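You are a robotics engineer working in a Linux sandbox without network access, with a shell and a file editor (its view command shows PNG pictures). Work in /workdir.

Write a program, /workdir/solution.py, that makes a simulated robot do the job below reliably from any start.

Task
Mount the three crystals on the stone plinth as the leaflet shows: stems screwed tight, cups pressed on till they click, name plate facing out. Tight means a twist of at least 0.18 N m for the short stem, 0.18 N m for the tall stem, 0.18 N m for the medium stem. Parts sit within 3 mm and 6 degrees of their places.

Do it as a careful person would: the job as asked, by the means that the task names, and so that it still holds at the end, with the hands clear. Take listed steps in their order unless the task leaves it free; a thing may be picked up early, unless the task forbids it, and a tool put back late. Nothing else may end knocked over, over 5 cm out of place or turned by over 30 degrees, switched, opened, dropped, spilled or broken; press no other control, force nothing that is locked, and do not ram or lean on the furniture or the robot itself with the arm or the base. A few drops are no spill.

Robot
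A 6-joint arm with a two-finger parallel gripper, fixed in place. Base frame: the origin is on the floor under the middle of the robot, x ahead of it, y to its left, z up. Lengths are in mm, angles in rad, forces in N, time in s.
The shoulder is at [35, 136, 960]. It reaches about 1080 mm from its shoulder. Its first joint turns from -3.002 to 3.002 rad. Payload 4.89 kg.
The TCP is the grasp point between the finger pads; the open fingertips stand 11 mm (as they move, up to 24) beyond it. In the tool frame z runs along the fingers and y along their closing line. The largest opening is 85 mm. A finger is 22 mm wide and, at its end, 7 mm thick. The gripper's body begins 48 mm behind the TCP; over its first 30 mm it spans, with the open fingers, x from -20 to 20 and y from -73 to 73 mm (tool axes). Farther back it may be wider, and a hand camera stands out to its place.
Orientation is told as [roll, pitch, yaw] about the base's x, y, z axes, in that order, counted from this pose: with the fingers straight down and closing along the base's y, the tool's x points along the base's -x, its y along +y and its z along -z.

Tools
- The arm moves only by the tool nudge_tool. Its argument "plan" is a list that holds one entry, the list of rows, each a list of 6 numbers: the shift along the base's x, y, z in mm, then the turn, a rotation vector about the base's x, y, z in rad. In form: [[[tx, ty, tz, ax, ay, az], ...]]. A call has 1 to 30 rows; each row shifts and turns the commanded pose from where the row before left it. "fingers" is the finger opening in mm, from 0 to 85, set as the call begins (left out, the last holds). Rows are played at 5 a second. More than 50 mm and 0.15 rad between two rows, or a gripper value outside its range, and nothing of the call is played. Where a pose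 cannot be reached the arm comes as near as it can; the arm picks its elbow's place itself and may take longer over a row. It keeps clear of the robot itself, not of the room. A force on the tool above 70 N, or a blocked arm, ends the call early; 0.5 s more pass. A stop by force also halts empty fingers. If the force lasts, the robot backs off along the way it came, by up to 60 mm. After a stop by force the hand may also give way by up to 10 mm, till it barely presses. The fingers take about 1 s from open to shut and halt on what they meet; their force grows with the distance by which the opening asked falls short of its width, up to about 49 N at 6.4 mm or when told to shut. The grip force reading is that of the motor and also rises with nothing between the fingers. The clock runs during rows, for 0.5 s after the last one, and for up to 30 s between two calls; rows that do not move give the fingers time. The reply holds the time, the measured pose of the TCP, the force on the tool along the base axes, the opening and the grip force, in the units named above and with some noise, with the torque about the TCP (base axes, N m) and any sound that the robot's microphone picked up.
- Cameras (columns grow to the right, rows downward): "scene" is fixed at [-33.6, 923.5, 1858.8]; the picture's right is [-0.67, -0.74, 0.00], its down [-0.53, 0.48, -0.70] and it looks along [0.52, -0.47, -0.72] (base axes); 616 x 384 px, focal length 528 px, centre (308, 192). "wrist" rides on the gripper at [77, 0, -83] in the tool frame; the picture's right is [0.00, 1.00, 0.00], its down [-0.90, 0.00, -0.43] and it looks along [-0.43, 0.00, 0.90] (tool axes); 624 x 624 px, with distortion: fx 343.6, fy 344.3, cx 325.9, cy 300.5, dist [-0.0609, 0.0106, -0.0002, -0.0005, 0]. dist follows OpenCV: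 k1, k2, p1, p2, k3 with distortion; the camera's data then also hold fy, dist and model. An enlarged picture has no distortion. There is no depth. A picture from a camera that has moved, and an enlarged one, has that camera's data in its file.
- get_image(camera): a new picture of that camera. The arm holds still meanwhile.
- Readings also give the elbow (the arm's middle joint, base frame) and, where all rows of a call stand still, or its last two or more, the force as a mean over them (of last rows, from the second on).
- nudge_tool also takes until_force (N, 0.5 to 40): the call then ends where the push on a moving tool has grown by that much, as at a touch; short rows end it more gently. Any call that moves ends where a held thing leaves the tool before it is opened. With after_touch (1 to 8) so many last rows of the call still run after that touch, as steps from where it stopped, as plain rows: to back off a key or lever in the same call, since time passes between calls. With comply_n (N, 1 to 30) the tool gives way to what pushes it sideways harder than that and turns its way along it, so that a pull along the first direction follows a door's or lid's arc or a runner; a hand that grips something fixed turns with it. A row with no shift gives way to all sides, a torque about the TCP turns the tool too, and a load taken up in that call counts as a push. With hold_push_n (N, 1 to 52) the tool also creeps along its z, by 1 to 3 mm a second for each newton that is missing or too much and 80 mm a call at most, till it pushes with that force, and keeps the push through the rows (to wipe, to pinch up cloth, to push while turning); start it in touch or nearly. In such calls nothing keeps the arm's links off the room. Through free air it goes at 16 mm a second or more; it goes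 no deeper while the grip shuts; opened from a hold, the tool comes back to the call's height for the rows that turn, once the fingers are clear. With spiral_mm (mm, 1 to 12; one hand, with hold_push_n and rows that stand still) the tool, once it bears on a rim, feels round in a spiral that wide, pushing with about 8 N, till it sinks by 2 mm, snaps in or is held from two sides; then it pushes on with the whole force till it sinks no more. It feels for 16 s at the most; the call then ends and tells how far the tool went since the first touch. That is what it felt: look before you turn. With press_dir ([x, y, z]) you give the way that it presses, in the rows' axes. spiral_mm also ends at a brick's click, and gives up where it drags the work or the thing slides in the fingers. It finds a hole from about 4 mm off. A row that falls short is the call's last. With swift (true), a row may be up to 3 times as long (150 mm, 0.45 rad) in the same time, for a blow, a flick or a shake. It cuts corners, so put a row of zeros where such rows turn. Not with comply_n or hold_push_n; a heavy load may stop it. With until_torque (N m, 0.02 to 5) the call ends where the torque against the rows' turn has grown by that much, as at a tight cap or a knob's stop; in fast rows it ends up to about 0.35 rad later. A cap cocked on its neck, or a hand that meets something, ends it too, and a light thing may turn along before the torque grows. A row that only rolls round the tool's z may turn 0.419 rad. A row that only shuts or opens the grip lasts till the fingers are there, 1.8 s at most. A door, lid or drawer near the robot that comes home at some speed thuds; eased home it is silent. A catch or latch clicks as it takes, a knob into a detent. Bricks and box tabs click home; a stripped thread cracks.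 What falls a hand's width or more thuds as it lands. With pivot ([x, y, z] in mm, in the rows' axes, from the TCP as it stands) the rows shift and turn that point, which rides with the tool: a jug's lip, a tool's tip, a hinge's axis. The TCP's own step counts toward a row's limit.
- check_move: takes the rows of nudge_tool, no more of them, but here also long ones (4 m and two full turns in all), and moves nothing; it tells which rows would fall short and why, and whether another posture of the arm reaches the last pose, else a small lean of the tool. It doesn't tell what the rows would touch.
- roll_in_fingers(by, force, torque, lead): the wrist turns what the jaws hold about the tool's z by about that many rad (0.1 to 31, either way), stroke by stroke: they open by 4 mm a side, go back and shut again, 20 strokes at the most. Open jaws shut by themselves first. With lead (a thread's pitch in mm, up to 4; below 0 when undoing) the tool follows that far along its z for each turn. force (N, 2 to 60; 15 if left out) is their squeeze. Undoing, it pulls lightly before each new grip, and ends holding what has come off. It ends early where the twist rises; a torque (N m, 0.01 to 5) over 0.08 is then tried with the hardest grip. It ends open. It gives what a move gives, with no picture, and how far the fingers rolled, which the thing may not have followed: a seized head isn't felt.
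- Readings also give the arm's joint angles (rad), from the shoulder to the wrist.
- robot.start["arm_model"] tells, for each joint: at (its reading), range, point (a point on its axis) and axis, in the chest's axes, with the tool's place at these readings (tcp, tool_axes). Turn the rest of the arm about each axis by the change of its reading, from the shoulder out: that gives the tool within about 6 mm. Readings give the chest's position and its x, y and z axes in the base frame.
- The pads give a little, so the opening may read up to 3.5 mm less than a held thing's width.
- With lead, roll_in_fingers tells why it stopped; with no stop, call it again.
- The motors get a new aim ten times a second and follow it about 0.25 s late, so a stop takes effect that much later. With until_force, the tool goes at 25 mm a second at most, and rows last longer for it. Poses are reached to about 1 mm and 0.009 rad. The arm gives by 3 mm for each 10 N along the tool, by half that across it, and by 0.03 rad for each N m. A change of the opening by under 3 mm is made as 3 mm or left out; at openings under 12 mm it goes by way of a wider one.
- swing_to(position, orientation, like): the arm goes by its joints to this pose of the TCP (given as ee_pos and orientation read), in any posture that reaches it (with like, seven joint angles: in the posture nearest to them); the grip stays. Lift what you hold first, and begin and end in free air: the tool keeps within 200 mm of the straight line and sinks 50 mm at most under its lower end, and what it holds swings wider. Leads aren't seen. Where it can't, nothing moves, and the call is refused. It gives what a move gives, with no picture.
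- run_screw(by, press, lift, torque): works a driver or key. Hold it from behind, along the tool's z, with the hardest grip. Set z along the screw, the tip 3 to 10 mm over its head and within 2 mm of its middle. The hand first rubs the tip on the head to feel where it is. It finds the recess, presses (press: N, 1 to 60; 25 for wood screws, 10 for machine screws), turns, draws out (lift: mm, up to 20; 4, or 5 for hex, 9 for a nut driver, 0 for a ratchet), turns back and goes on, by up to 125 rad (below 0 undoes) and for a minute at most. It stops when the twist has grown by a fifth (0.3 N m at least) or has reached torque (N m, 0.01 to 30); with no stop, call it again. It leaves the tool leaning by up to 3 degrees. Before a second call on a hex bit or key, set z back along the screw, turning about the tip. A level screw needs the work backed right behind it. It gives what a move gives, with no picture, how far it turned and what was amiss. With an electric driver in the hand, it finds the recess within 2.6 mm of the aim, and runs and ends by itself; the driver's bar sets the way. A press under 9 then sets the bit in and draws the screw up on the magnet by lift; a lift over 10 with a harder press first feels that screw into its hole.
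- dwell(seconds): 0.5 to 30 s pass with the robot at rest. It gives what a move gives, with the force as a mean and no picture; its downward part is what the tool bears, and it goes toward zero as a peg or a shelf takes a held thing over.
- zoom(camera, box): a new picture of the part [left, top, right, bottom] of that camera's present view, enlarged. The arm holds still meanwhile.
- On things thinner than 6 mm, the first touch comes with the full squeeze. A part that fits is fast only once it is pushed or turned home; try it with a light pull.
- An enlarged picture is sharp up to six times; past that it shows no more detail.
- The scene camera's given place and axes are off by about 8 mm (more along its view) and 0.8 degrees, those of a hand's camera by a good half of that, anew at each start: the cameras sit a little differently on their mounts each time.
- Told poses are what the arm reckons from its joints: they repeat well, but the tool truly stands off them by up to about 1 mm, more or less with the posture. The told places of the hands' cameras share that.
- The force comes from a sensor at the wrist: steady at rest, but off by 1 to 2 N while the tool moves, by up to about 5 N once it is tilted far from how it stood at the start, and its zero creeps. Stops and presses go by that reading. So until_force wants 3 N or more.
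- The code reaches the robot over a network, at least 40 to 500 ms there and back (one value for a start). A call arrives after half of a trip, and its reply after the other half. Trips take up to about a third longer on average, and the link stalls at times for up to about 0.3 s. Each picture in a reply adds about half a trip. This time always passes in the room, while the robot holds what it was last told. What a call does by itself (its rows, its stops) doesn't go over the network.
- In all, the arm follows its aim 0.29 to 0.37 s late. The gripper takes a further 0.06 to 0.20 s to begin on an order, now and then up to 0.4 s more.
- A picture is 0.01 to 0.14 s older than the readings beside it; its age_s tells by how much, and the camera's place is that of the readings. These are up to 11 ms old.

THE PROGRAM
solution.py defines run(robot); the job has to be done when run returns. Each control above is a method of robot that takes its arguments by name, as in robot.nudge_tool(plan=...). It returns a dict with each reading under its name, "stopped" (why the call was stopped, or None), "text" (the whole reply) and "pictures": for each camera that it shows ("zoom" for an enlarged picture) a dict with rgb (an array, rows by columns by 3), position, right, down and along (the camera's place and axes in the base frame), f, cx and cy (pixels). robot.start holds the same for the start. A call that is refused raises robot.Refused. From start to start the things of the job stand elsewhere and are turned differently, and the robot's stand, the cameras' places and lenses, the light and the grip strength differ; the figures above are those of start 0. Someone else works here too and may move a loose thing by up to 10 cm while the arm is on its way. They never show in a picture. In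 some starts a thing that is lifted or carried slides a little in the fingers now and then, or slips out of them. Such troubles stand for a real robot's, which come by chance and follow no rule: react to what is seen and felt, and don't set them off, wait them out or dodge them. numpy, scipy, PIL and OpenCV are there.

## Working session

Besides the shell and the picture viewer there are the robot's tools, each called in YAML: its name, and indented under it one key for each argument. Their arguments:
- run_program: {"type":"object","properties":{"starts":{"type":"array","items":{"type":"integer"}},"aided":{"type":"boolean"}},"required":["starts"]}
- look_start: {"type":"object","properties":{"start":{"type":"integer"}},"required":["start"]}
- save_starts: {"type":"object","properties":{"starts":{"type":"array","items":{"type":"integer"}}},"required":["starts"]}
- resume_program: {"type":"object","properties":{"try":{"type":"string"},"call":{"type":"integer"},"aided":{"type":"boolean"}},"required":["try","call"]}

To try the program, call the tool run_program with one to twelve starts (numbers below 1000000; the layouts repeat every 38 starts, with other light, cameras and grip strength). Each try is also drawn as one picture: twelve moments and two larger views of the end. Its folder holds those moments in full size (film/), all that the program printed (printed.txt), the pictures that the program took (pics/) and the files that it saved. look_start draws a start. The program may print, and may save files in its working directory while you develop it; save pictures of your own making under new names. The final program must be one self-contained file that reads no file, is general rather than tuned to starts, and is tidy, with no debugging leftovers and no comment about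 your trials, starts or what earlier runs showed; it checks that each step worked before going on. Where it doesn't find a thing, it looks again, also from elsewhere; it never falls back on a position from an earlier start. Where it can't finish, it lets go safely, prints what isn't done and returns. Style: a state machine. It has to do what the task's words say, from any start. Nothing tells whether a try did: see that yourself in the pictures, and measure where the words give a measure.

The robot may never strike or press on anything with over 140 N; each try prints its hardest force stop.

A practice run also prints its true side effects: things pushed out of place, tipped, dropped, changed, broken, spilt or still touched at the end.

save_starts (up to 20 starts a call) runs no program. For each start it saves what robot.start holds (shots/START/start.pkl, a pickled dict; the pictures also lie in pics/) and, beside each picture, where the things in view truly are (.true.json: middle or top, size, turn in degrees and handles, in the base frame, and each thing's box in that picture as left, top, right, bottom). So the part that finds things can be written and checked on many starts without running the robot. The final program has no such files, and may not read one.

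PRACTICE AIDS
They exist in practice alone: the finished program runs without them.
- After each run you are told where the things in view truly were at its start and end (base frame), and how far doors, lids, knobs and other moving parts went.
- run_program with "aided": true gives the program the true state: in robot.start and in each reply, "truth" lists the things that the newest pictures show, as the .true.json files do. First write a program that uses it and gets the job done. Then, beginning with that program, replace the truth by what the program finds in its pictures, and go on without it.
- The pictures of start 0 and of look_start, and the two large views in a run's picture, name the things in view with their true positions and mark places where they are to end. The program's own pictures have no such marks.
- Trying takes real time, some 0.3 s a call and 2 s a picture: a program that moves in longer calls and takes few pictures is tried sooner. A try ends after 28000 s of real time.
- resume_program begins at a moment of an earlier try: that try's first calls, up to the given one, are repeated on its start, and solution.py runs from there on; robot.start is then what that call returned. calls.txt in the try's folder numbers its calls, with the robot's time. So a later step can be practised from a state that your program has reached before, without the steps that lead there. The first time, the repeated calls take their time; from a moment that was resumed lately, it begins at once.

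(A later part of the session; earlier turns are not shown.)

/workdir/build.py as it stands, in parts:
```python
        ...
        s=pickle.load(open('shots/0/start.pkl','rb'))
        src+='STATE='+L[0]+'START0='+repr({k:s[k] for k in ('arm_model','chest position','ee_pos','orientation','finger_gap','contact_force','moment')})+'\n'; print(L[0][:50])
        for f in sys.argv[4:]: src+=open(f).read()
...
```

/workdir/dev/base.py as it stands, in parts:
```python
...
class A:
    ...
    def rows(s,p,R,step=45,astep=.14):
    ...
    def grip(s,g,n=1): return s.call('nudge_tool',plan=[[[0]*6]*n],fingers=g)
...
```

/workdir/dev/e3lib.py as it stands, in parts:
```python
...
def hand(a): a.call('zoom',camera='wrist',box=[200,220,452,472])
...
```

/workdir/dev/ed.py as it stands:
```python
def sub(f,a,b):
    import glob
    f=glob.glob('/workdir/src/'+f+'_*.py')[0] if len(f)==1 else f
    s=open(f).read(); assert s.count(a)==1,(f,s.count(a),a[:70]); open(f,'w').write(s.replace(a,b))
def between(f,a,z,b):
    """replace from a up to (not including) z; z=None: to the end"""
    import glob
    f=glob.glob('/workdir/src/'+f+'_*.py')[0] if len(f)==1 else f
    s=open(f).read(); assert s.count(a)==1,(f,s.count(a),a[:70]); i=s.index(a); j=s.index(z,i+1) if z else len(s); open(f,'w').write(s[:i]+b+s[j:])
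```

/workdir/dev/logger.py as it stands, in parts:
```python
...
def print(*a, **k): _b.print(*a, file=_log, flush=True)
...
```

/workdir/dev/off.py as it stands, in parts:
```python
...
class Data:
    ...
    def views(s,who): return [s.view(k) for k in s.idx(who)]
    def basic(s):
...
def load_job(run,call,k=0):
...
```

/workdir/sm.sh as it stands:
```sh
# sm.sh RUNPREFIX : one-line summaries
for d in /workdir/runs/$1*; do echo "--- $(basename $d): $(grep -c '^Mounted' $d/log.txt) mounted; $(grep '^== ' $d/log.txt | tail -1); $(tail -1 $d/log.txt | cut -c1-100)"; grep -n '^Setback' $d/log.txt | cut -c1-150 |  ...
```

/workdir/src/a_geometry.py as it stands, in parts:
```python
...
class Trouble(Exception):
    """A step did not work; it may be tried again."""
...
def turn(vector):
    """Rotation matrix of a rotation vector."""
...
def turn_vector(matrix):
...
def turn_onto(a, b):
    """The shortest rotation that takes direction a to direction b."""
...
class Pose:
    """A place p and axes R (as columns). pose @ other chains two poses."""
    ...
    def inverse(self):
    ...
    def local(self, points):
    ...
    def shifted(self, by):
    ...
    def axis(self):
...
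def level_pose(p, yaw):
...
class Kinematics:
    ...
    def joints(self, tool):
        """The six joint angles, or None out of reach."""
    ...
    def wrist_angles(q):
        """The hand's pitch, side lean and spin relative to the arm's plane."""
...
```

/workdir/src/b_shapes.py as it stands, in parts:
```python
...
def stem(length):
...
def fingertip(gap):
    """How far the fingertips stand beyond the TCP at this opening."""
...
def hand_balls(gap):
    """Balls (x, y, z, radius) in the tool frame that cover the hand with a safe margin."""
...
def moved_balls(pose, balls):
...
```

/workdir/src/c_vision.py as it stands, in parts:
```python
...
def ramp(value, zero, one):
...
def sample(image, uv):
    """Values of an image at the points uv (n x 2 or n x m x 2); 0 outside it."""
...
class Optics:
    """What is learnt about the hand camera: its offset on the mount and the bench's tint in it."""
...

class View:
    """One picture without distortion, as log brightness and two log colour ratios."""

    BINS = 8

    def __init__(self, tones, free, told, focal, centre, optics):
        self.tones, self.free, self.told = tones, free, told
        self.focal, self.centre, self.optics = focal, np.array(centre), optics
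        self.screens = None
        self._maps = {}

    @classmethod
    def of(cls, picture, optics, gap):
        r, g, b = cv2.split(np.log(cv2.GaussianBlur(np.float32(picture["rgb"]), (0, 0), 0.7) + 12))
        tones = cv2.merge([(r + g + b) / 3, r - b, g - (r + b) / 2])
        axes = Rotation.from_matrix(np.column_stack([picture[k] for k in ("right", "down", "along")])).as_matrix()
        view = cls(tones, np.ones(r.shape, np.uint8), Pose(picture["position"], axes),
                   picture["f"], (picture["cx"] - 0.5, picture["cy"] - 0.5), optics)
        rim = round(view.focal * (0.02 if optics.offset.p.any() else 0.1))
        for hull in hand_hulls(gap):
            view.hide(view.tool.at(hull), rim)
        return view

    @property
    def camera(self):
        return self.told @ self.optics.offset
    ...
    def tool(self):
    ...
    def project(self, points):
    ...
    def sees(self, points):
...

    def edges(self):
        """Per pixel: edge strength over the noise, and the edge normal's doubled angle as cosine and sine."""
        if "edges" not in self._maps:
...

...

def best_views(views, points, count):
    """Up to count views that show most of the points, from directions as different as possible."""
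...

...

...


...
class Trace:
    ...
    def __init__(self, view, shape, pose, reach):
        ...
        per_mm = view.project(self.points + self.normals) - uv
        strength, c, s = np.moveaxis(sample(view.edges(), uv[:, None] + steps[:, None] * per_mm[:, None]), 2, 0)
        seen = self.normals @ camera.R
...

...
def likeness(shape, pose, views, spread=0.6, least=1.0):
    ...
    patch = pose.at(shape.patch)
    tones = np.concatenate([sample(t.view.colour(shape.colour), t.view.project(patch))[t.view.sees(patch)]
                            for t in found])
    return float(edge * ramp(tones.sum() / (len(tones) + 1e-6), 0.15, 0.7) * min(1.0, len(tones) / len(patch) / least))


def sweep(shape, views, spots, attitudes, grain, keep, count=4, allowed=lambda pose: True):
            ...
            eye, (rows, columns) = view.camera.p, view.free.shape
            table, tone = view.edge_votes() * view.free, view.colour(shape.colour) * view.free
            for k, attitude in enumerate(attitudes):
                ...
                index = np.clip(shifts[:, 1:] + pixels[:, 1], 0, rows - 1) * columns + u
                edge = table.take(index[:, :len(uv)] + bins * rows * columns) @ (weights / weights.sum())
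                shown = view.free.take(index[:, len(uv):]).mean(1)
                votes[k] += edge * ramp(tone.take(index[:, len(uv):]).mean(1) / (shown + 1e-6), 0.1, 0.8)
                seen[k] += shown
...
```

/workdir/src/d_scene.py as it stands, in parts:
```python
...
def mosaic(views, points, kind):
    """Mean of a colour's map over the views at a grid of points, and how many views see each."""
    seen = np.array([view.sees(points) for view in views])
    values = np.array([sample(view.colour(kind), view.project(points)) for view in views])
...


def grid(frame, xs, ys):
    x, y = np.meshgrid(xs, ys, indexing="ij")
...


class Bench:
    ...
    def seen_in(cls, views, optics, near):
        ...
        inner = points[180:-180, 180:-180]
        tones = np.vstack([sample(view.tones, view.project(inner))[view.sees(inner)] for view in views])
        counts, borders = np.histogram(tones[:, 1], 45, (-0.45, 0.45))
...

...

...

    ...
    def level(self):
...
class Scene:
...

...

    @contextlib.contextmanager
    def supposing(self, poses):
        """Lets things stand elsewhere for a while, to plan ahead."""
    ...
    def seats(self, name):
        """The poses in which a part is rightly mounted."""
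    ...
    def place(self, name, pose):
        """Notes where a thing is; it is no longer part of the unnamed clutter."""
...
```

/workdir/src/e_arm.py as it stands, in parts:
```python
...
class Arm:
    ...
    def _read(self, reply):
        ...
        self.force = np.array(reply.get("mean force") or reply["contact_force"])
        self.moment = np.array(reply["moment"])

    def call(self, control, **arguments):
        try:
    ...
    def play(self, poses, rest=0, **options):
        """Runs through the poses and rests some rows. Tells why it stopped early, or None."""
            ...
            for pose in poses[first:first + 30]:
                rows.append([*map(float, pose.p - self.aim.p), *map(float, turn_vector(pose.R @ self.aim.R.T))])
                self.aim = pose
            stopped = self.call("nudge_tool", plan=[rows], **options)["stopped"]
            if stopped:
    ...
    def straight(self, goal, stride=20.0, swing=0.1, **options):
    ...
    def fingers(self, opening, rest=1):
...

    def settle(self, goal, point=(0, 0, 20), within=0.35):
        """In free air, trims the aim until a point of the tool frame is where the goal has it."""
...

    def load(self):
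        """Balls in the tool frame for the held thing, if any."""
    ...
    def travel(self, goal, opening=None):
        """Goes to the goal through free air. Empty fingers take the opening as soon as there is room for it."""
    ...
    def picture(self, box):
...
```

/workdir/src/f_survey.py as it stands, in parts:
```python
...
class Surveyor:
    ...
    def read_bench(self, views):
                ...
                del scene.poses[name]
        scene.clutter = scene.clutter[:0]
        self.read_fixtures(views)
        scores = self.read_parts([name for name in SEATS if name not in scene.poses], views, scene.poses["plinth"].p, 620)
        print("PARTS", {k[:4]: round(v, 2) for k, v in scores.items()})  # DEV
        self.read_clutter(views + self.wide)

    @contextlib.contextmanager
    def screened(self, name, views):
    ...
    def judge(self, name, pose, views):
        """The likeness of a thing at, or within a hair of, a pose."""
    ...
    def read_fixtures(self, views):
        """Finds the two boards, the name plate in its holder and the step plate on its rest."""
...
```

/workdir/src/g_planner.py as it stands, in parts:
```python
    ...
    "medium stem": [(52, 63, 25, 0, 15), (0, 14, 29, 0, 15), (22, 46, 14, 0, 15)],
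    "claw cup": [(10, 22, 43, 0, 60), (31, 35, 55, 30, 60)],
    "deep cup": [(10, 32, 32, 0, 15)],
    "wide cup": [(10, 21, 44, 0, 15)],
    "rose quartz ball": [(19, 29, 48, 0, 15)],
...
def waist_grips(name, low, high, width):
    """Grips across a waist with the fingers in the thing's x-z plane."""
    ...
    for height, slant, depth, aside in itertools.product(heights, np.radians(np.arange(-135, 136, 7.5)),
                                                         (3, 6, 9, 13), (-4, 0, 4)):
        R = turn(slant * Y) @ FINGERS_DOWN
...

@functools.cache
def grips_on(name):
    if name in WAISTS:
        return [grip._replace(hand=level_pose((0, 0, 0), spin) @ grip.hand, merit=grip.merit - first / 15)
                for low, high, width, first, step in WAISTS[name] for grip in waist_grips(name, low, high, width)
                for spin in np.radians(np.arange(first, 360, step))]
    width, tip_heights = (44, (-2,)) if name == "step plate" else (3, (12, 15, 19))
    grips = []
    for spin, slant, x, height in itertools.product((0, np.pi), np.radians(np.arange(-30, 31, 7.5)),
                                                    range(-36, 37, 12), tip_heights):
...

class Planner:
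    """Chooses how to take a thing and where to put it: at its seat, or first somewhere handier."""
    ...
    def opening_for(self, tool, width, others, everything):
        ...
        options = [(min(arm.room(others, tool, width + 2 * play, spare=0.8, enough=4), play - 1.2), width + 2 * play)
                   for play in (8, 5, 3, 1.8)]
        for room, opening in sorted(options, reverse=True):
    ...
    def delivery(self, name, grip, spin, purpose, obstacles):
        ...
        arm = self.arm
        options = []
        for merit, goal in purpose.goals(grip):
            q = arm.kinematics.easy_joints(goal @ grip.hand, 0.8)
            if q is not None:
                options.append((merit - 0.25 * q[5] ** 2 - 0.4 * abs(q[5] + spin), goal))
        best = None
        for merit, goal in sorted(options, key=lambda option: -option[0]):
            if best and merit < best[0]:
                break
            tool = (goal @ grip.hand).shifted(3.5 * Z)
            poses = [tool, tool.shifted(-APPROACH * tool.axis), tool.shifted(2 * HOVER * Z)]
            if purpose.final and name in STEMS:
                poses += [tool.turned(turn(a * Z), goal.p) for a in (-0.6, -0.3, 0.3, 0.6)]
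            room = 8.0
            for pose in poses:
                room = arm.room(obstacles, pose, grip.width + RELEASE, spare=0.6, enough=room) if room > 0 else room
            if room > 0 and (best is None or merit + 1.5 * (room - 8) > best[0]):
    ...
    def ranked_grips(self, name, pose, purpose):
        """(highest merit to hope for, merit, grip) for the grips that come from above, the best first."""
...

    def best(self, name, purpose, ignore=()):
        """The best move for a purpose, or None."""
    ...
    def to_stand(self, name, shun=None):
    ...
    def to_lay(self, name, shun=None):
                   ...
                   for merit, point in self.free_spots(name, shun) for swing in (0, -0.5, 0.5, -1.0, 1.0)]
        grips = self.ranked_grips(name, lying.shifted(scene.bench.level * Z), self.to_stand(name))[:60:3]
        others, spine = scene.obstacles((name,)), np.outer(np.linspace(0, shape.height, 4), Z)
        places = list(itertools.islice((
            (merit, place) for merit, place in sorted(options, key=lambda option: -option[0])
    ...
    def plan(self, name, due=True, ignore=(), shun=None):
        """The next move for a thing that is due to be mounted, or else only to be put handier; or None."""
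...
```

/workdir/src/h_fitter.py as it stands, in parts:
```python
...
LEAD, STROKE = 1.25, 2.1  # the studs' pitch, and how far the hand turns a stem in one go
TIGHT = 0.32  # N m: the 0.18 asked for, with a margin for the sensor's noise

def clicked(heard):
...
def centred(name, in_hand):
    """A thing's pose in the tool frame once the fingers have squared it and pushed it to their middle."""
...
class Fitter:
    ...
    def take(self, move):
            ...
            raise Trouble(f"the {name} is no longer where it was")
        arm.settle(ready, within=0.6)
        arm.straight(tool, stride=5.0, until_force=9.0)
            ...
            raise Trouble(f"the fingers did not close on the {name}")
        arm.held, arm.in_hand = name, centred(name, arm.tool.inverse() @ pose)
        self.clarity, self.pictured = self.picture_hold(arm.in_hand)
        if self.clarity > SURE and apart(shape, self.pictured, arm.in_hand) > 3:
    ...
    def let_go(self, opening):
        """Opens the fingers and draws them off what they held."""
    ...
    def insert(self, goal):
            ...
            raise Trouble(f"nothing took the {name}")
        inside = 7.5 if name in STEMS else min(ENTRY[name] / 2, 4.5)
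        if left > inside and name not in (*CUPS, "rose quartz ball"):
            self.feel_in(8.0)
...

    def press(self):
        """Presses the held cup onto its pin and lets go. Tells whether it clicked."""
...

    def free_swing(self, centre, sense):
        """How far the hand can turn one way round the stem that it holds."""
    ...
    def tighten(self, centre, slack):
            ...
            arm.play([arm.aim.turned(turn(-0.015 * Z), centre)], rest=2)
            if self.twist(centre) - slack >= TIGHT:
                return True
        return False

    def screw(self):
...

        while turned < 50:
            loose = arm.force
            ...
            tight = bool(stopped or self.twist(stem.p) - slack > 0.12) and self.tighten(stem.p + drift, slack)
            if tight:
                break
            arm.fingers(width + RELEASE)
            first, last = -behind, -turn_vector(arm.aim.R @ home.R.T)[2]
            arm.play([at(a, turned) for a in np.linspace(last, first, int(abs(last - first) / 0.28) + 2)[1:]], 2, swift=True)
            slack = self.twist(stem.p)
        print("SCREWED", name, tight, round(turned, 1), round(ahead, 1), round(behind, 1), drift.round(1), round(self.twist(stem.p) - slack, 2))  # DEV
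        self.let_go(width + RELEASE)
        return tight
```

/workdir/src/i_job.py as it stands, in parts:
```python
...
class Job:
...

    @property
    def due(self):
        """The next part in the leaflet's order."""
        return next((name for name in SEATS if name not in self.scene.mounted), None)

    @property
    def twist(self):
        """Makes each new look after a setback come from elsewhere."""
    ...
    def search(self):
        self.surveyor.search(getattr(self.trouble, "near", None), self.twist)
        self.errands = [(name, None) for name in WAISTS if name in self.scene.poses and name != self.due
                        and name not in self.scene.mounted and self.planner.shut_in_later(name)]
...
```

View /tmp/a.png

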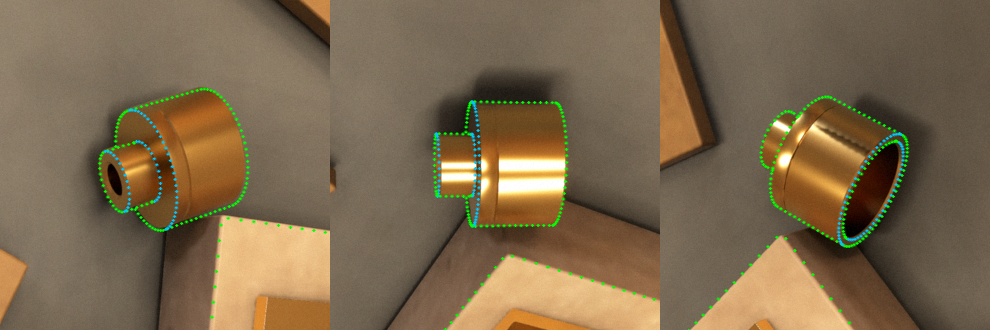

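```bash
cd /workdir && export OMP_NUM_THREADS=1 OPENBLAS_NUM_THREADS=1
cat > /tmp/e.py <<'EOF'
exec(open('/workdir/dev/ed.py').read())
sub('e','''                rows.append([*map(float, pose.p - self.aim.p), *map(float, turn_vector(pose.R @ self.aim.R.T))])
                self.aim = pose
''','''                shift = np.round(pose.p - self.aim.p, 1)  # rows count in steps of 0.1 mm and 0.01 degrees
                spin = np.radians(np.round(np.degrees(turn_vector(pose.R @ self.aim.R.T)), 2))
                rows.append([*shift.tolist(), *spin.tolist()])
                self.aim = Pose(self.aim.p + shift, turn(spin) @ self.aim.R)
''')
sub('e','''        self.moment = np.array(reply["moment"])
''','''        self.moment = np.array(reply["moment"])
        self.joints = np.delete(reply["joint angles"], 2)
''')
between('e','    def settle(','    def load(','''    def settle(self, goal, point=(0, 0, 20)):
        """In free air, trims the aim until a point of the tool frame is where the goal has it."""
        for _ in range(3):
            spin = turn_vector(goal.R @ self.tool.R.T)
            spin = 0.7 * spin * (np.linalg.norm(spin) > 0.008)
            shift = goal.at(point) - Pose(self.tool.p, turn(spin) @ self.tool.R).at(point)
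            if not spin.any() and np.linalg.norm(shift * [1, 1, 0.5]) < 0.65:
                break
            if np.linalg.norm(shift) > 15:
                raise Trouble("the arm did not get where it was sent")
            self.play([Pose(self.aim.p + 0.7 * shift, turn(spin) @ self.aim.R)], rest=1)
        self.aim = goal

    def wrist(self, pose=None):
        """The wrist's angles at a pose, or as they are now."""
        q = self.kinematics.joints(pose) if pose else self.joints
        if q is None:
            raise Trouble("a pose is out of reach")
        return self.kinematics.wrist_angles(q)

''')
sub('h','arm.settle(ready, within=0.6)','arm.settle(ready)')
sub('h','''    if name in WAISTS:
        about, swing''','''    if name in WAISTS and abs(in_hand.axis[1]) > 0.7:
        about, swing = in_hand.at(SHAPES[name].middle), turn_onto(in_hand.axis, in_hand.axis * Y)
    elif name in WAISTS:
        about, swing''')
sub('h','''        arm.held, arm.in_hand = name, centred(name, arm.tool.inverse() @ pose)
''','''        arm.held, arm.in_hand, arm.heard = name, centred(name, arm.tool.inverse() @ pose), ""
''')
sub('h','''        inside = 7.5 if name in STEMS else min(ENTRY[name] / 2, 4.5)
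        if left > inside and name not in (*CUPS, "rose quartz ball"):''','''        inside = 7.5 if name in STEMS else 3.5 if name in CUPS else min(ENTRY[name] / 2, 4.5)
        if left > inside and name != "rose quartz ball":''')
between('h','    def press(','    def free_swing(','''    def push_home(self, most):
        """Pushes down in small steps, and eases off again. Tells whether it clicked or the force rose to most."""
        arm = self.arm
        top, loose, home = arm.tool.p[2], arm.force[2], False
        for _ in range(16):
            home = clicked(arm.heard) or arm.force[2] - loose > most
            print("PUSH", round(top - arm.tool.p[2], 1), round(arm.force[2] - loose, 1), arm.heard)  # DEV
            if home or top - arm.tool.p[2] > 5:
                break
            arm.play([arm.aim.shifted(-1.5 * Z)], rest=2)
        arm.play([arm.aim.shifted((arm.tool.p - arm.aim.p) * Z)])
        return home

    def press(self):
        """Presses the held cup onto its pin: in the grip, or if it slides there, with the fingertips."""
        arm, name = self.arm, self.arm.held
        home = self.push_home(FIRM)
        self.let_go(arm.gap + 16)
        cup = Pose(self.scene.seats(name)[0].p, turn_onto(self.scene.poses[name].axis, Z) @ self.scene.poses[name].R)
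        self.scene.place(name, cup)
        home = home and not globals().get("DEV_TIPS")  # DEV
        if home:
            return True
        shape, R = SHAPES[name], arm.aim.R
        gap, height = (0.0, CUP_FLOOR) if shape.radius >= 20 else (2 * shape.radius - 9.5, shape.height)
        lowest = np.array([np.clip(-140 * R[2, 0], -7, 7), 0, fingertip(gap)])
        over = Pose(cup.at((shape.height + 20) * Z) - R @ lowest, R)
        arm.travel(over, gap)
        arm.straight(over.shifted((height - shape.height - 26) * Z), stride=2.0, until_force=5.0)
        home = abs(cup.local(arm.tool.at(lowest))[2] - height - 2) < 4 and self.push_home(FIRM)
        arm.straight(over, stride=9.0)
        return home

''')
sub('h','''TIGHT = 0.32''','''FIRM = 50.0  # more than any push fit needs
TIGHT = 0.32''')
between('h','''            if tight:
                break
''',None,'''            arm.fingers(width + RELEASE)
            first, last = 0.0 if tight or turned > 50 else -behind, -turn_vector(arm.aim.R @ home.R.T)[2]
            arm.play([at(a, turned) for a in np.linspace(last, first, int(abs(last - first) / 0.28) + 2)[1:]], 2, swift=True)
            slack = self.twist(stem.p)
        print("SCREWED", name, tight, round(turned, 1), round(ahead, 1), round(behind, 1), drift.round(1))  # DEV
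        self.let_go(width + RELEASE)
        return tight


''')
sub('h','        while turned < 50:','        while turned <= 50 and not tight:')
sub('h','''            if self.twist(centre) - slack >= TIGHT:
''','''            if self.twist(centre) - slack >= TIGHT:
                print("TIGHT", round(self.twist(centre) - slack, 2))  # DEV
''')
# grips
sub('g','''    "claw cup": [(10, 22, 43, 0, 60), (31, 35, 55, 30, 60)],
    "deep cup": [(10, 32, 32, 0, 15)],
    "wide cup": [(10, 21, 44, 0, 15)],''','''    "claw cup": [(10, 22, 43, 0, 60), (31, 35, 55, 30, 60), (0, 9, 16, 0, 15)],
    "deep cup": [(10, 32, 32, 0, 15), (0, 9, 16, 0, 15)],
    "wide cup": [(10, 21, 44, 0, 15), (0, 9, 16, 0, 15)],''')
sub('g','(3, 6, 9, 13), (-4, 0, 4)):','(3, 6, 9, 13), (-4, 0, 4) if high > 9 else (-8, 0, 8)):')
sub('g','''@functools.cache
def grips_on(name):
    if name in WAISTS:
        return [grip._replace(hand=level_pose((0, 0, 0), spin) @ grip.hand, merit=grip.merit - first / 15)
                for low, high, width, first, step in WAISTS[name] for grip in waist_grips(name, low, high, width)
                for spin in np.radians(np.arange(first, 360, step))]
''','''def end_grips(name):
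    """Grips from end to end, for a thing that lies with its side against something."""
    length = 34.0 if name == "claw cup" else SHAPES[name].height
    R = np.column_stack([Y, Z, X])
    return [Grip(Pose(length / 2 * Z - (fingertip(length) - depth) * X, R), length, np.pi / 2, depth / 2)
            for depth in (5, 9) if length < 80 and name != "rose quartz ball"]


@functools.cache
def grips_on(name):
    if name in WAISTS:
        kinds = [(waist_grips(name, low, high, width), first, step) for low, high, width, first, step in WAISTS[name]]
        return [grip._replace(hand=level_pose((0, 0, 0), spin) @ grip.hand, merit=grip.merit - first / 15)
                for grips, first, step in kinds + [(end_grips(name), 0, 15)] for grip in grips
                for spin in np.radians(np.arange(first, 360, step))]
''')
sub('g','''                   for play in (8, 5, 3, 1.8)]''','''                   for play in (8, 5, 3, 1.8) if width + 2 * play <= 85]''')
sub('g','''room = arm.room(obstacles, pose, grip.width + RELEASE, spare=0.6, enough=room) if room > 0 else room''','''if room > 0:
                    room = arm.room(obstacles, pose, min(grip.width + RELEASE, 85), spare=0.6, enough=room)''')
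# due in scene; seat in search
sub('d','''    @contextlib.contextmanager
    def supposing''','''    @property
    def due(self):
        """The next part in the leaflet's order."""
        return next((name for name in SEATS if name not in self.mounted), None)

    @contextlib.contextmanager
    def supposing''')
between('i','''    @property
    def due''','''    @property
    def twist''','')
s=open('/workdir/src/i_job.py').read().replace('self.due','self.scene.due'); open('/workdir/src/i_job.py','w').write(s)
sub('f','''        scene.clutter = scene.clutter[:0]
        self.read_fixtures(views)
''','''        scene.clutter = scene.clutter[:0]
        if scene.due and scene.due not in scene.poses:
            for pose in (scene.seats(scene.due)[0].shifted(up * Z) for up in (5.0, 2.5, 0.0)):
                if self.judge(scene.due, pose, views) > SURE + 0.1:
                    scene.poses[scene.due] = pose
        self.read_fixtures(views)
''')
EOF
python /tmp/e.py && sed -i "s/'contact_force','moment')/'contact_force','moment','joint angles')/" build.py && cat > /tmp/t.py <<'EOF'
exec(open('/workdir/dev/off.py').read())
J=load_job('018_start13',675); sc=J.scene
for n in WAISTS: print(n,collections.Counter(g.width for g in grips_on(n)))
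t=time.time(); m=J.planner.plan('deep cup'); print(time.time()-t, m and (m.merit,m.grip.width,m.grip.slant,m.opening,m.goal.p,m.goal.axis))
EOF
timeout 200 python /tmp/t.py
```

```text
short stem Counter({29: 10656, 25: 9408, np.float64(54.0): 48})
tall stem Counter({14: 26976, 25: 10656, 29: 8568})
medium stem Counter({25: 10656, 29: 9840, 14: 2784, np.float64(79.0): 48})
claw cup Counter({55: 2664, 43: 1836, 16: 384, 34.0: 48})
deep cup Counter({32: 21360, 16: 384})
wide cup Counter({44: 10656, 16: 384, np.float64(21.0): 48})
rose quartz ball Counter({48: 10656})
amethyst point Counter({25: 13104, 22.5: 13044, np.float64(76.0): 48})
selenite tower Counter({38: 31800, 30.5: 1104, np.float64(68.3): 48})
1.5745055675506592 (np.float64(15.551431634907557), 16, np.float64(1.5707963267948966), 32, array([ 267.24, -783.81,  755.83]), array([-0.32,  0.95,  0.  ]))
```

```bash
cd /workdir && python build.py dev
```

```text
(no output)
```

run_program:
  starts: [20,8,13,14,0,12,19,21]
  aided: true

```text
start 20: the simulator could not run this start; take another

start 8: the simulator could not run this start; take another

start 13: the simulator could not run this start; take another

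start 14: the simulator could not run this start; take another

start 0: the simulator could not run this start; take another

start 12: the simulator could not run this start; take another

start 19: the simulator could not run this start; take another

start 21: the simulator could not run this start; take another
```

```bash
cd /workdir; ls runs | tail -9; ls runs/020* | head -20; ./sm.sh 020 2>&1 | head -30; df -h /workdir | tail -1; free -g | head -2
```

```text
019_start20
020_start0
020_start12
020_start13
020_start14
020_start19
020_start20
020_start21
020_start8
runs/020_start0:
log.txt
pics
pics.pkl
printed.txt
solution.py
states.txt

runs/020_start12:
log.txt
pics
pics.pkl
printed.txt
solution.py
states.txt

runs/020_start13:
log.txt
pics
pics.pkl
--- 020_start0: 0 mounted; == search None (call 20, cpu 2, real 29); JUDGE step plate 0.08
--- 020_start12: 0 mounted; == search None (call 20, cpu 2, real 31); JUDGE name plate 0.8
--- 020_start13: 0 mounted; == search None (call 20, cpu 2, real 29); JUDGE name plate 0.68
--- 020_start14: 0 mounted; == search None (call 20, cpu 2, real 30); JUDGE name plate 0.87
--- 020_start19: 0 mounted; == search None (call 20, cpu 2, real 31); JUDGE name plate 0.78
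--- 020_start20: 0 mounted; == search None (call 20, cpu 2, real 29); FLAT crystal board [0.84, 0.56, 0.54, 0.53, 0.43, 0.37, 0.36, 0.3]
--- 020_start21: 0 mounted; == search None (call 20, cpu 2, real 30); JUDGE step plate 0.04
--- 020_start8: 0 mounted; == search None (call 20, cpu 2, real 30); JUDGE name plate 0.85
/dev/vda        252G  2.7G   79G   4% /
               total        used        free      shared  buff/cache   available
Mem:               3           0           3           0           0           3
```

```bash
cd /workdir && export OMP_NUM_THREADS=1 OPENBLAS_NUM_THREADS=1; dmesg 2>/dev/null | tail -5 | cut -c1-200; free -m; cat runs/020_start20/printed.txt | tail -3; ls -la --time-style=full-iso runs/020_start20 runs/020_start0 | cut -c24-; ps aux --sort=-rss | head -5 | cut -c1-150
cat > /tmp/t.py <<'EOF'
exec(open('/workdir/dev/off.py').read())
import resource
mem=lambda t:print(t,resource.getrusage(resource.RUSAGE_SELF).ru_maxrss//1024,'MB',round(time.process_time()))
mem('start'); D=Data('runs/018_start20').basic(); mem('basic'); v=D.views('fly_over'); print(len(v),v[0].tones.shape); mem('views'); D.sv.read_bench(v); mem('bench')
print({str(k):(m.nbytes//1000 if hasattr(m,'nbytes') else (m.free.shape,sum(x.nbytes for x in m._maps.values())//1000)) for k,m in v[8]._maps.items()})
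for n in SEATS: grips_on(n)
mem('grips')
EOF
timeout 300 python /tmp/t.py | grep -v "FLAT\|JUDGE"
```

```text
               total        used        free      shared  buff/cache   available
Mem:            3984         308        3739          13         121        3676
Swap:              0           0           0


nt   4096 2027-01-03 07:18:27.070294131 +0000 .
nt   4096 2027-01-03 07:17:57.034292864 +0000 ..
nt   4096 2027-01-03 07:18:58.454295454 +0000 .link
nt   3599 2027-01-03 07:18:59.806295511 +0000 log.txt
nt   4096 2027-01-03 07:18:58.446965183 +0000 pics
nt  76788 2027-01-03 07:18:58.494226816 +0000 pics.pkl
nt      0 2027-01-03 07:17:57.298292875 +0000 printed.txt
nt 119257 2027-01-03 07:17:57.001522993 +0000 solution.py
nt   1534 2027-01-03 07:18:27.076344535 +0000 states.txt



nt   4096 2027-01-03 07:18:26.950294126 +0000 .
nt   4096 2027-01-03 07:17:57.034292864 +0000 ..
nt   4096 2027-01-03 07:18:57.838295428 +0000 .link
nt   3649 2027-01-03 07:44:59.638361302 +0000 log.txt
nt   4096 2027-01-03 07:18:57.836782326 +0000 pics
nt  75761 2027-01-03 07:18:57.866241817 +0000 pics.pkl
nt      0 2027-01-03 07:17:57.335002352 +0000 printed.txt
nt 119257 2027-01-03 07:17:57.041061472 +0000 solution.py
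nt   1529 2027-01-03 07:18:26.956414759 +0000 states.txt
USER       PID %CPU %MEM    VSZ   RSS TTY      STAT START   TIME COMMAND
root         1  0.3  0.3  65756 13540 ?        S<Ll 04:52   0:43 /process_api --firecracker-init --addr 0.0.0.0:2024 --max-ws-buffer-size 32768 --bloc
agent     5850  0.0  0.1   7112  4200 ?        R    07:56   0:00 ps aux --sort=-rss
agent      449  0.0  0.0   6332  3816 ?        Ss   04:52   0:00 bash /dev/fd/3
start 87 MB 0
basic 276 MB 2
20 (624, 624, 3)
views 356 MB 2
PARTS {'shor': 0.45, 'tall': 0.6, 'medi': 0.54, 'claw': 0.45, 'deep': 0.62, 'wide': 0.56, 'rose': 0.9, 'amet': 0.64, 'sele': 0.68}
bench 874 MB 51
{'wood': 1557, "('plumb', 740, 3.0)": ((187, 150), 1458), 'edges': 4672, 'black': 1557, 'brass': 1557, "('plumb', 740, 1.5)": ((372, 299), 5783), 'pink': 1557, 'violet': 1557, 'white': 1557, 'bench': 1557}
grips 961 MB 56
```

```bash
cd /workdir && export OMP_NUM_THREADS=1 OPENBLAS_NUM_THREADS=1; rm -rf runs/020_*/pics
cat > /tmp/e.py <<'EOF'
exec(open('/workdir/dev/ed.py').read())
between('c','class View:','''        rim = round(view.focal''','''class View:
    """One picture without distortion, and the maps made from it. These are kept in whole numbers, to save room."""

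    BINS = 8

    def __init__(self, rgb, free, told, focal, centre, optics, blur=0.7):
        self.rgb, self.free, self.told, self.blur = rgb, free, told, blur
        self.focal, self.centre, self.optics = focal, np.array(centre), optics
        self.screens = None
        self._colours, self._plumb = {}, {}

    @classmethod
    def of(cls, picture, optics, gap):
        rgb = np.uint8(picture["rgb"])
        axes = Rotation.from_matrix(np.column_stack([picture[k] for k in ("right", "down", "along")])).as_matrix()
        view = cls(rgb, np.ones(rgb.shape[:2], np.uint8), Pose(picture["position"], axes),
                   picture["f"], (picture["cx"] - 0.5, picture["cy"] - 0.5), optics)
''')
between('c','    def edges(self):','def best_views','''    def tones(self):
        """Per pixel: log brightness and two log colour ratios."""
        r, g, b = cv2.split(np.log(cv2.GaussianBlur(np.float32(self.rgb), (0, 0), self.blur) + 12))
        return cv2.merge([(r + g + b) / 3, r - b, g - (r + b) / 2])

    def _slopes(self):
        """Per pixel: edge strength over the noise, and the edge normal's doubled angle as cosine and sine."""
        image = cv2.GaussianBlur(self.tones() * np.float32([1.0, 1.2, 1.5]), (0, 0), 0.6)
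        gx, gy = cv2.Scharr(image, -1, 1, 0, scale=1 / 32), cv2.Scharr(image, -1, 0, 1, scale=1 / 32)
        c, s = sum(cv2.split(gx * gx - gy * gy)), 2 * sum(cv2.split(gx * gy))
        power = np.hypot(c, s) + 1e-12
        strength = np.sqrt(power)
        noise = 0.006 + 3 * np.median(strength[self.free > 0][::7]) if self.free.any() else 1.0
        return np.minimum(strength / np.float32(noise), 127), c / power, s / power

    @functools.cached_property
    def _edges(self):
        return np.int16(256 * cv2.merge(self._slopes()))

    def edges(self, uv):
        return np.moveaxis(sample(self._edges, uv), -1, 0) / np.float32(256)

    def colour_map(self, kind):
        """Per pixel, from 0 to 255: how well it has the colour of this kind of thing."""
        if kind not in self._colours:
            light, warm, green = cv2.split(cv2.GaussianBlur(self.tones(), (0, 0), 0.8))
            warm, green = warm - float(self.optics.tint[0]), green - float(self.optics.tint[1])
            grey = ramp(np.abs(warm), 0.24, 0.12) * ramp(np.abs(green), 0.1, 0.05)
            glare = ramp(light, 5.3, 5.4)
            bench = light[(grey > 0.8) & (self.free > 0) & (glare == 0)]
            light = light - (np.median(bench) if len(bench) > 2000 else np.median(light))
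            self._colours = dict(list(self._colours.items())[-1:])
            self._colours[kind] = np.uint8(255 * {
                "bench": lambda: grey * ramp(light, 0.42, 0.3) * (1 - glare),
                "white": lambda: ramp(np.abs(warm), 0.35, 0.2) * ramp(np.abs(green), 0.1, 0.05) * ramp(light, 0, 0.25),
                "stone": lambda: ramp(warm, 0.75, 0.55) * ramp(light, 0, 0.25),
                "wood": lambda: ramp(warm, 0.3, 0.5),
                "brass": lambda: np.maximum(ramp(warm, 0.15, 0.45), np.maximum(glare, ramp(light, 0.45, 0.6))),
                "pink": lambda: ramp(green, -0.03, -0.08) * ramp(warm, 0.0, 0.08) * ramp(light, -0.6, -0.3),
                "violet": lambda: ramp(green, -0.08, -0.2) * ramp(warm, 0.15, 0.0),
                "black": lambda: ramp(light, -0.2, -0.6),
            }[kind]())
        return self._colours[kind]

    def colour(self, kind, points):
        """From 0 to 1: how well points have the colour of this kind of thing."""
        return sample(self.colour_map(kind), self.project(points)) / np.float32(255)

    def plumb(self, level, grain):
        """The picture as a camera looking straight down would see it, grain mm per pixel at that level."""
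        key = round(level), grain
        if key not in self._plumb:
            camera = self.camera
            focal = (camera.p[2] - level) / grain
            rows, columns = self.free.shape
            to_ray = FINGERS_DOWN @ camera.R @ np.array([[1, 0, -self.centre[0]], [0, 1, -self.centre[1]],
                                                         [0, 0, self.focal]])
            rays = np.array([[0, 0, 1], [columns, 0, 1], [0, rows, 1], [columns, rows, 1]]) @ to_ray.T
            corners = focal * np.clip(rays[:, :2] / np.maximum(rays[:, 2:], 1e-3), -1.8, 1.8)
            centre, size = -corners.min(0), tuple(int(n) + 2 for n in np.ptp(corners, axis=0))
            warp = np.array([[focal, 0, centre[0]], [0, focal, centre[1]], [0, 0, 1]]) @ to_ray
            rgb = cv2.GaussianBlur(self.rgb, (0, 0), np.hypot(self.blur, 0.35 * self.focal / focal))
            optics = Optics()
            optics.tint = self.optics.tint
            self._plumb = {key: View(cv2.warpPerspective(rgb, warp, size, borderMode=cv2.BORDER_REPLICATE),
                                     cv2.warpPerspective(self.free, warp, size, flags=cv2.INTER_NEAREST),
                                     Pose(camera.p, FINGERS_DOWN), focal, centre, optics, 0.1)}
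        return self._plumb[key]

    @functools.cached_property
    def edge_votes(self):
        """For each edge direction, in hundredths: how well an edge of that direction is found near each pixel."""
        strength, c, s = self._slopes()
        ridge = ramp(strength / (cv2.dilate(strength, np.ones((3, 3))) + 1e-6), 0.55, 0.85)
        sure = ridge * strength ** 2 / (strength ** 2 + 1)
        votes = []
        for a in np.arange(self.BINS) * 2 * np.pi / self.BINS:
            vote = np.float32(sure * ramp(c * np.cos(a) + s * np.sin(a), 0.45, 0.9))
            votes.append(cv2.GaussianBlur(cv2.dilate(vote, np.ones((3, 3))), (0, 0), 0.9))
        return np.int8(np.rint(100 * (np.array(votes) - 0.7 * np.mean(votes, axis=0))))


''')
sub('c','np.moveaxis(sample(view.edges(), uv[:, None] + steps[:, None] * per_mm[:, None]), 2, 0)','view.edges(uv[:, None] + steps[:, None] * per_mm[:, None])')
sub('c','''    tones = np.concatenate([sample(t.view.colour(shape.colour), t.view.project(patch))[t.view.sees(patch)]
                            for t in found])''','''    tones = np.concatenate([t.view.colour(shape.colour, patch)[t.view.sees(patch)] for t in found])''')
sub('c','view.edge_votes() * view.free, view.colour(shape.colour) * view.free','view.edge_votes * (view.free > 0), view.colour_map(shape.colour) * view.free')
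sub('c','@ (weights / weights.sum())','@ (0.01 * weights / weights.sum())')
sub('c','.mean(1) / (shown + 1e-6), 0.1, 0.8)','.mean(1) / (255 * shown + 1e-6), 0.1, 0.8)')
between('d','    seen = np.array([view.sees(points) for view in views])','def grid','''    total, count = np.zeros((2, *points.shape[:-1]))
    for view in views:
        seen = view.sees(points)
        total += seen * view.colour(kind, points)
        count += seen
    return total / np.maximum(count, 1), count


''')
sub('d','sample(view.tones, ','sample(view.tones(), ')
# grips: keep only the basic ones, spin them on demand
between('g','''@functools.cache
def grips_on(name):''','''    width, tip_heights''','''@functools.cache
def grips_on(name):
    """Pairs of a grip and the turns about the thing's axis that make more grips of it."""
    if name in WAISTS:
        kinds = [(waist_grips(name, low, high, width), first, step) for low, high, width, first, step in WAISTS[name]]
        return [(grip._replace(merit=grip.merit - first / 15), spins(first, step))
                for grips, first, step in kinds + [(end_grips(name), 0, 15)] for grip in grips]
''')
sub('g','''def end_grips(name):''','''@functools.cache
def spins(first, step):
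    return np.array([turn(angle * Z) for angle in np.radians(np.arange(first, 360, step))])


def end_grips(name):''')
between('g','''    for spin, slant, x, height in itertools.product(''','class Planner','''    for slant, x, height in itertools.product(np.radians(np.arange(-30, 31, 7.5)), range(-36, 37, 12), tip_heights):
        R = turn(slant * Y) @ FINGERS_DOWN
        grips.append((Grip(Pose([x, 0, height] - fingertip(width) * R[:, 2], R), width, abs(slant),
                           12 - abs(x) * width / 200 - 0.05 * abs(x) - 0.4 * (height - tip_heights[0])), spins(0, 180)))
    return grips


''')
between('g','''        options = []
        for grip in grips_on(name):''','    def best(','''        options = []
        for grip, turns in grips_on(name):
            if grip.slant <= purpose.most_slant:
                ups = pose.R[2] @ turns
                balls = moved_balls(grip.hand, hand_balls(grip.width + 3.6))
                lowest = np.min(ups @ balls[:, :3].T - balls[:, 3], axis=1) + pose.p[2] - self.scene.bench.level
                tilts = np.arccos(np.clip(-ups @ grip.hand.axis, -1, 1))
                merits = grip.merit - purpose.slant_cost(grip.slant) - 5 * tilts ** 2
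                options += [(merits[k] + 5 * np.sqrt(min(lowest[k], 4)), merits[k], grip, turns, k)
                            for k in np.flatnonzero((tilts < 1.105) & (lowest > 0))]
        for hope, merit, grip, turns, k in sorted(options, key=lambda option: -option[0]):
            yield hope, merit, grip._replace(hand=Pose(R=turns[k]) @ grip.hand)

''')
sub('g','''        grips = self.ranked_grips(name, lying.shifted(scene.bench.level * Z), self.to_stand(name))[:60:3]
''','''        grips = self.ranked_grips(name, lying.shifted(scene.bench.level * Z), self.to_stand(name))
        grips = list(itertools.islice(grips, 0, 60, 3))
''')
EOF
python /tmp/e.py; cat > /tmp/t.py <<'EOF'
exec(open('/workdir/dev/off.py').read())
import resource
mem=lambda t:print(t,resource.getrusage(resource.RUSAGE_SELF).ru_maxrss//1024,'MB',round(time.process_time()))
mem('start'); D=Data('runs/018_start20').basic(); D.near=None; mem('basic'); v=D.views('fly_over'); mem('views'); D.sv.read_bench(v); mem('bench')
del v
P=Planner(D.arm,D.scene)
for n in SEATS: m=P.plan(n); print(n,round(m.merit,1),m.grip.width,end='; ')
mem('grips')
EOF
timeout 300 python /tmp/t.py | grep -v "FLAT\|JUDGE"
```

```text
start 87 MB 0
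basic 184 MB 2
views 184 MB 2
PARTS {'shor': 0.45, 'tall': 0.6, 'medi': 0.54, 'claw': 0.45, 'deep': 0.62, 'wide': 0.55, 'rose': 0.9, 'amet': 0.64, 'sele': 0.68}
bench 284 MB 46
step plate 11.6 44; short stem 10.8 25; tall stem 8.0 14; medium stem 7.8 14; claw cup 23.1 43; deep cup 24.6 32; wide cup 19.0 44; rose quartz ball 22.8 48; amethyst point 24.4 22.5; selenite tower 24.7 38; name plate 19.9 3; grips 306 MB 52
```

```bash
cd /workdir && python build.py dev
```

```text
(no output)
```

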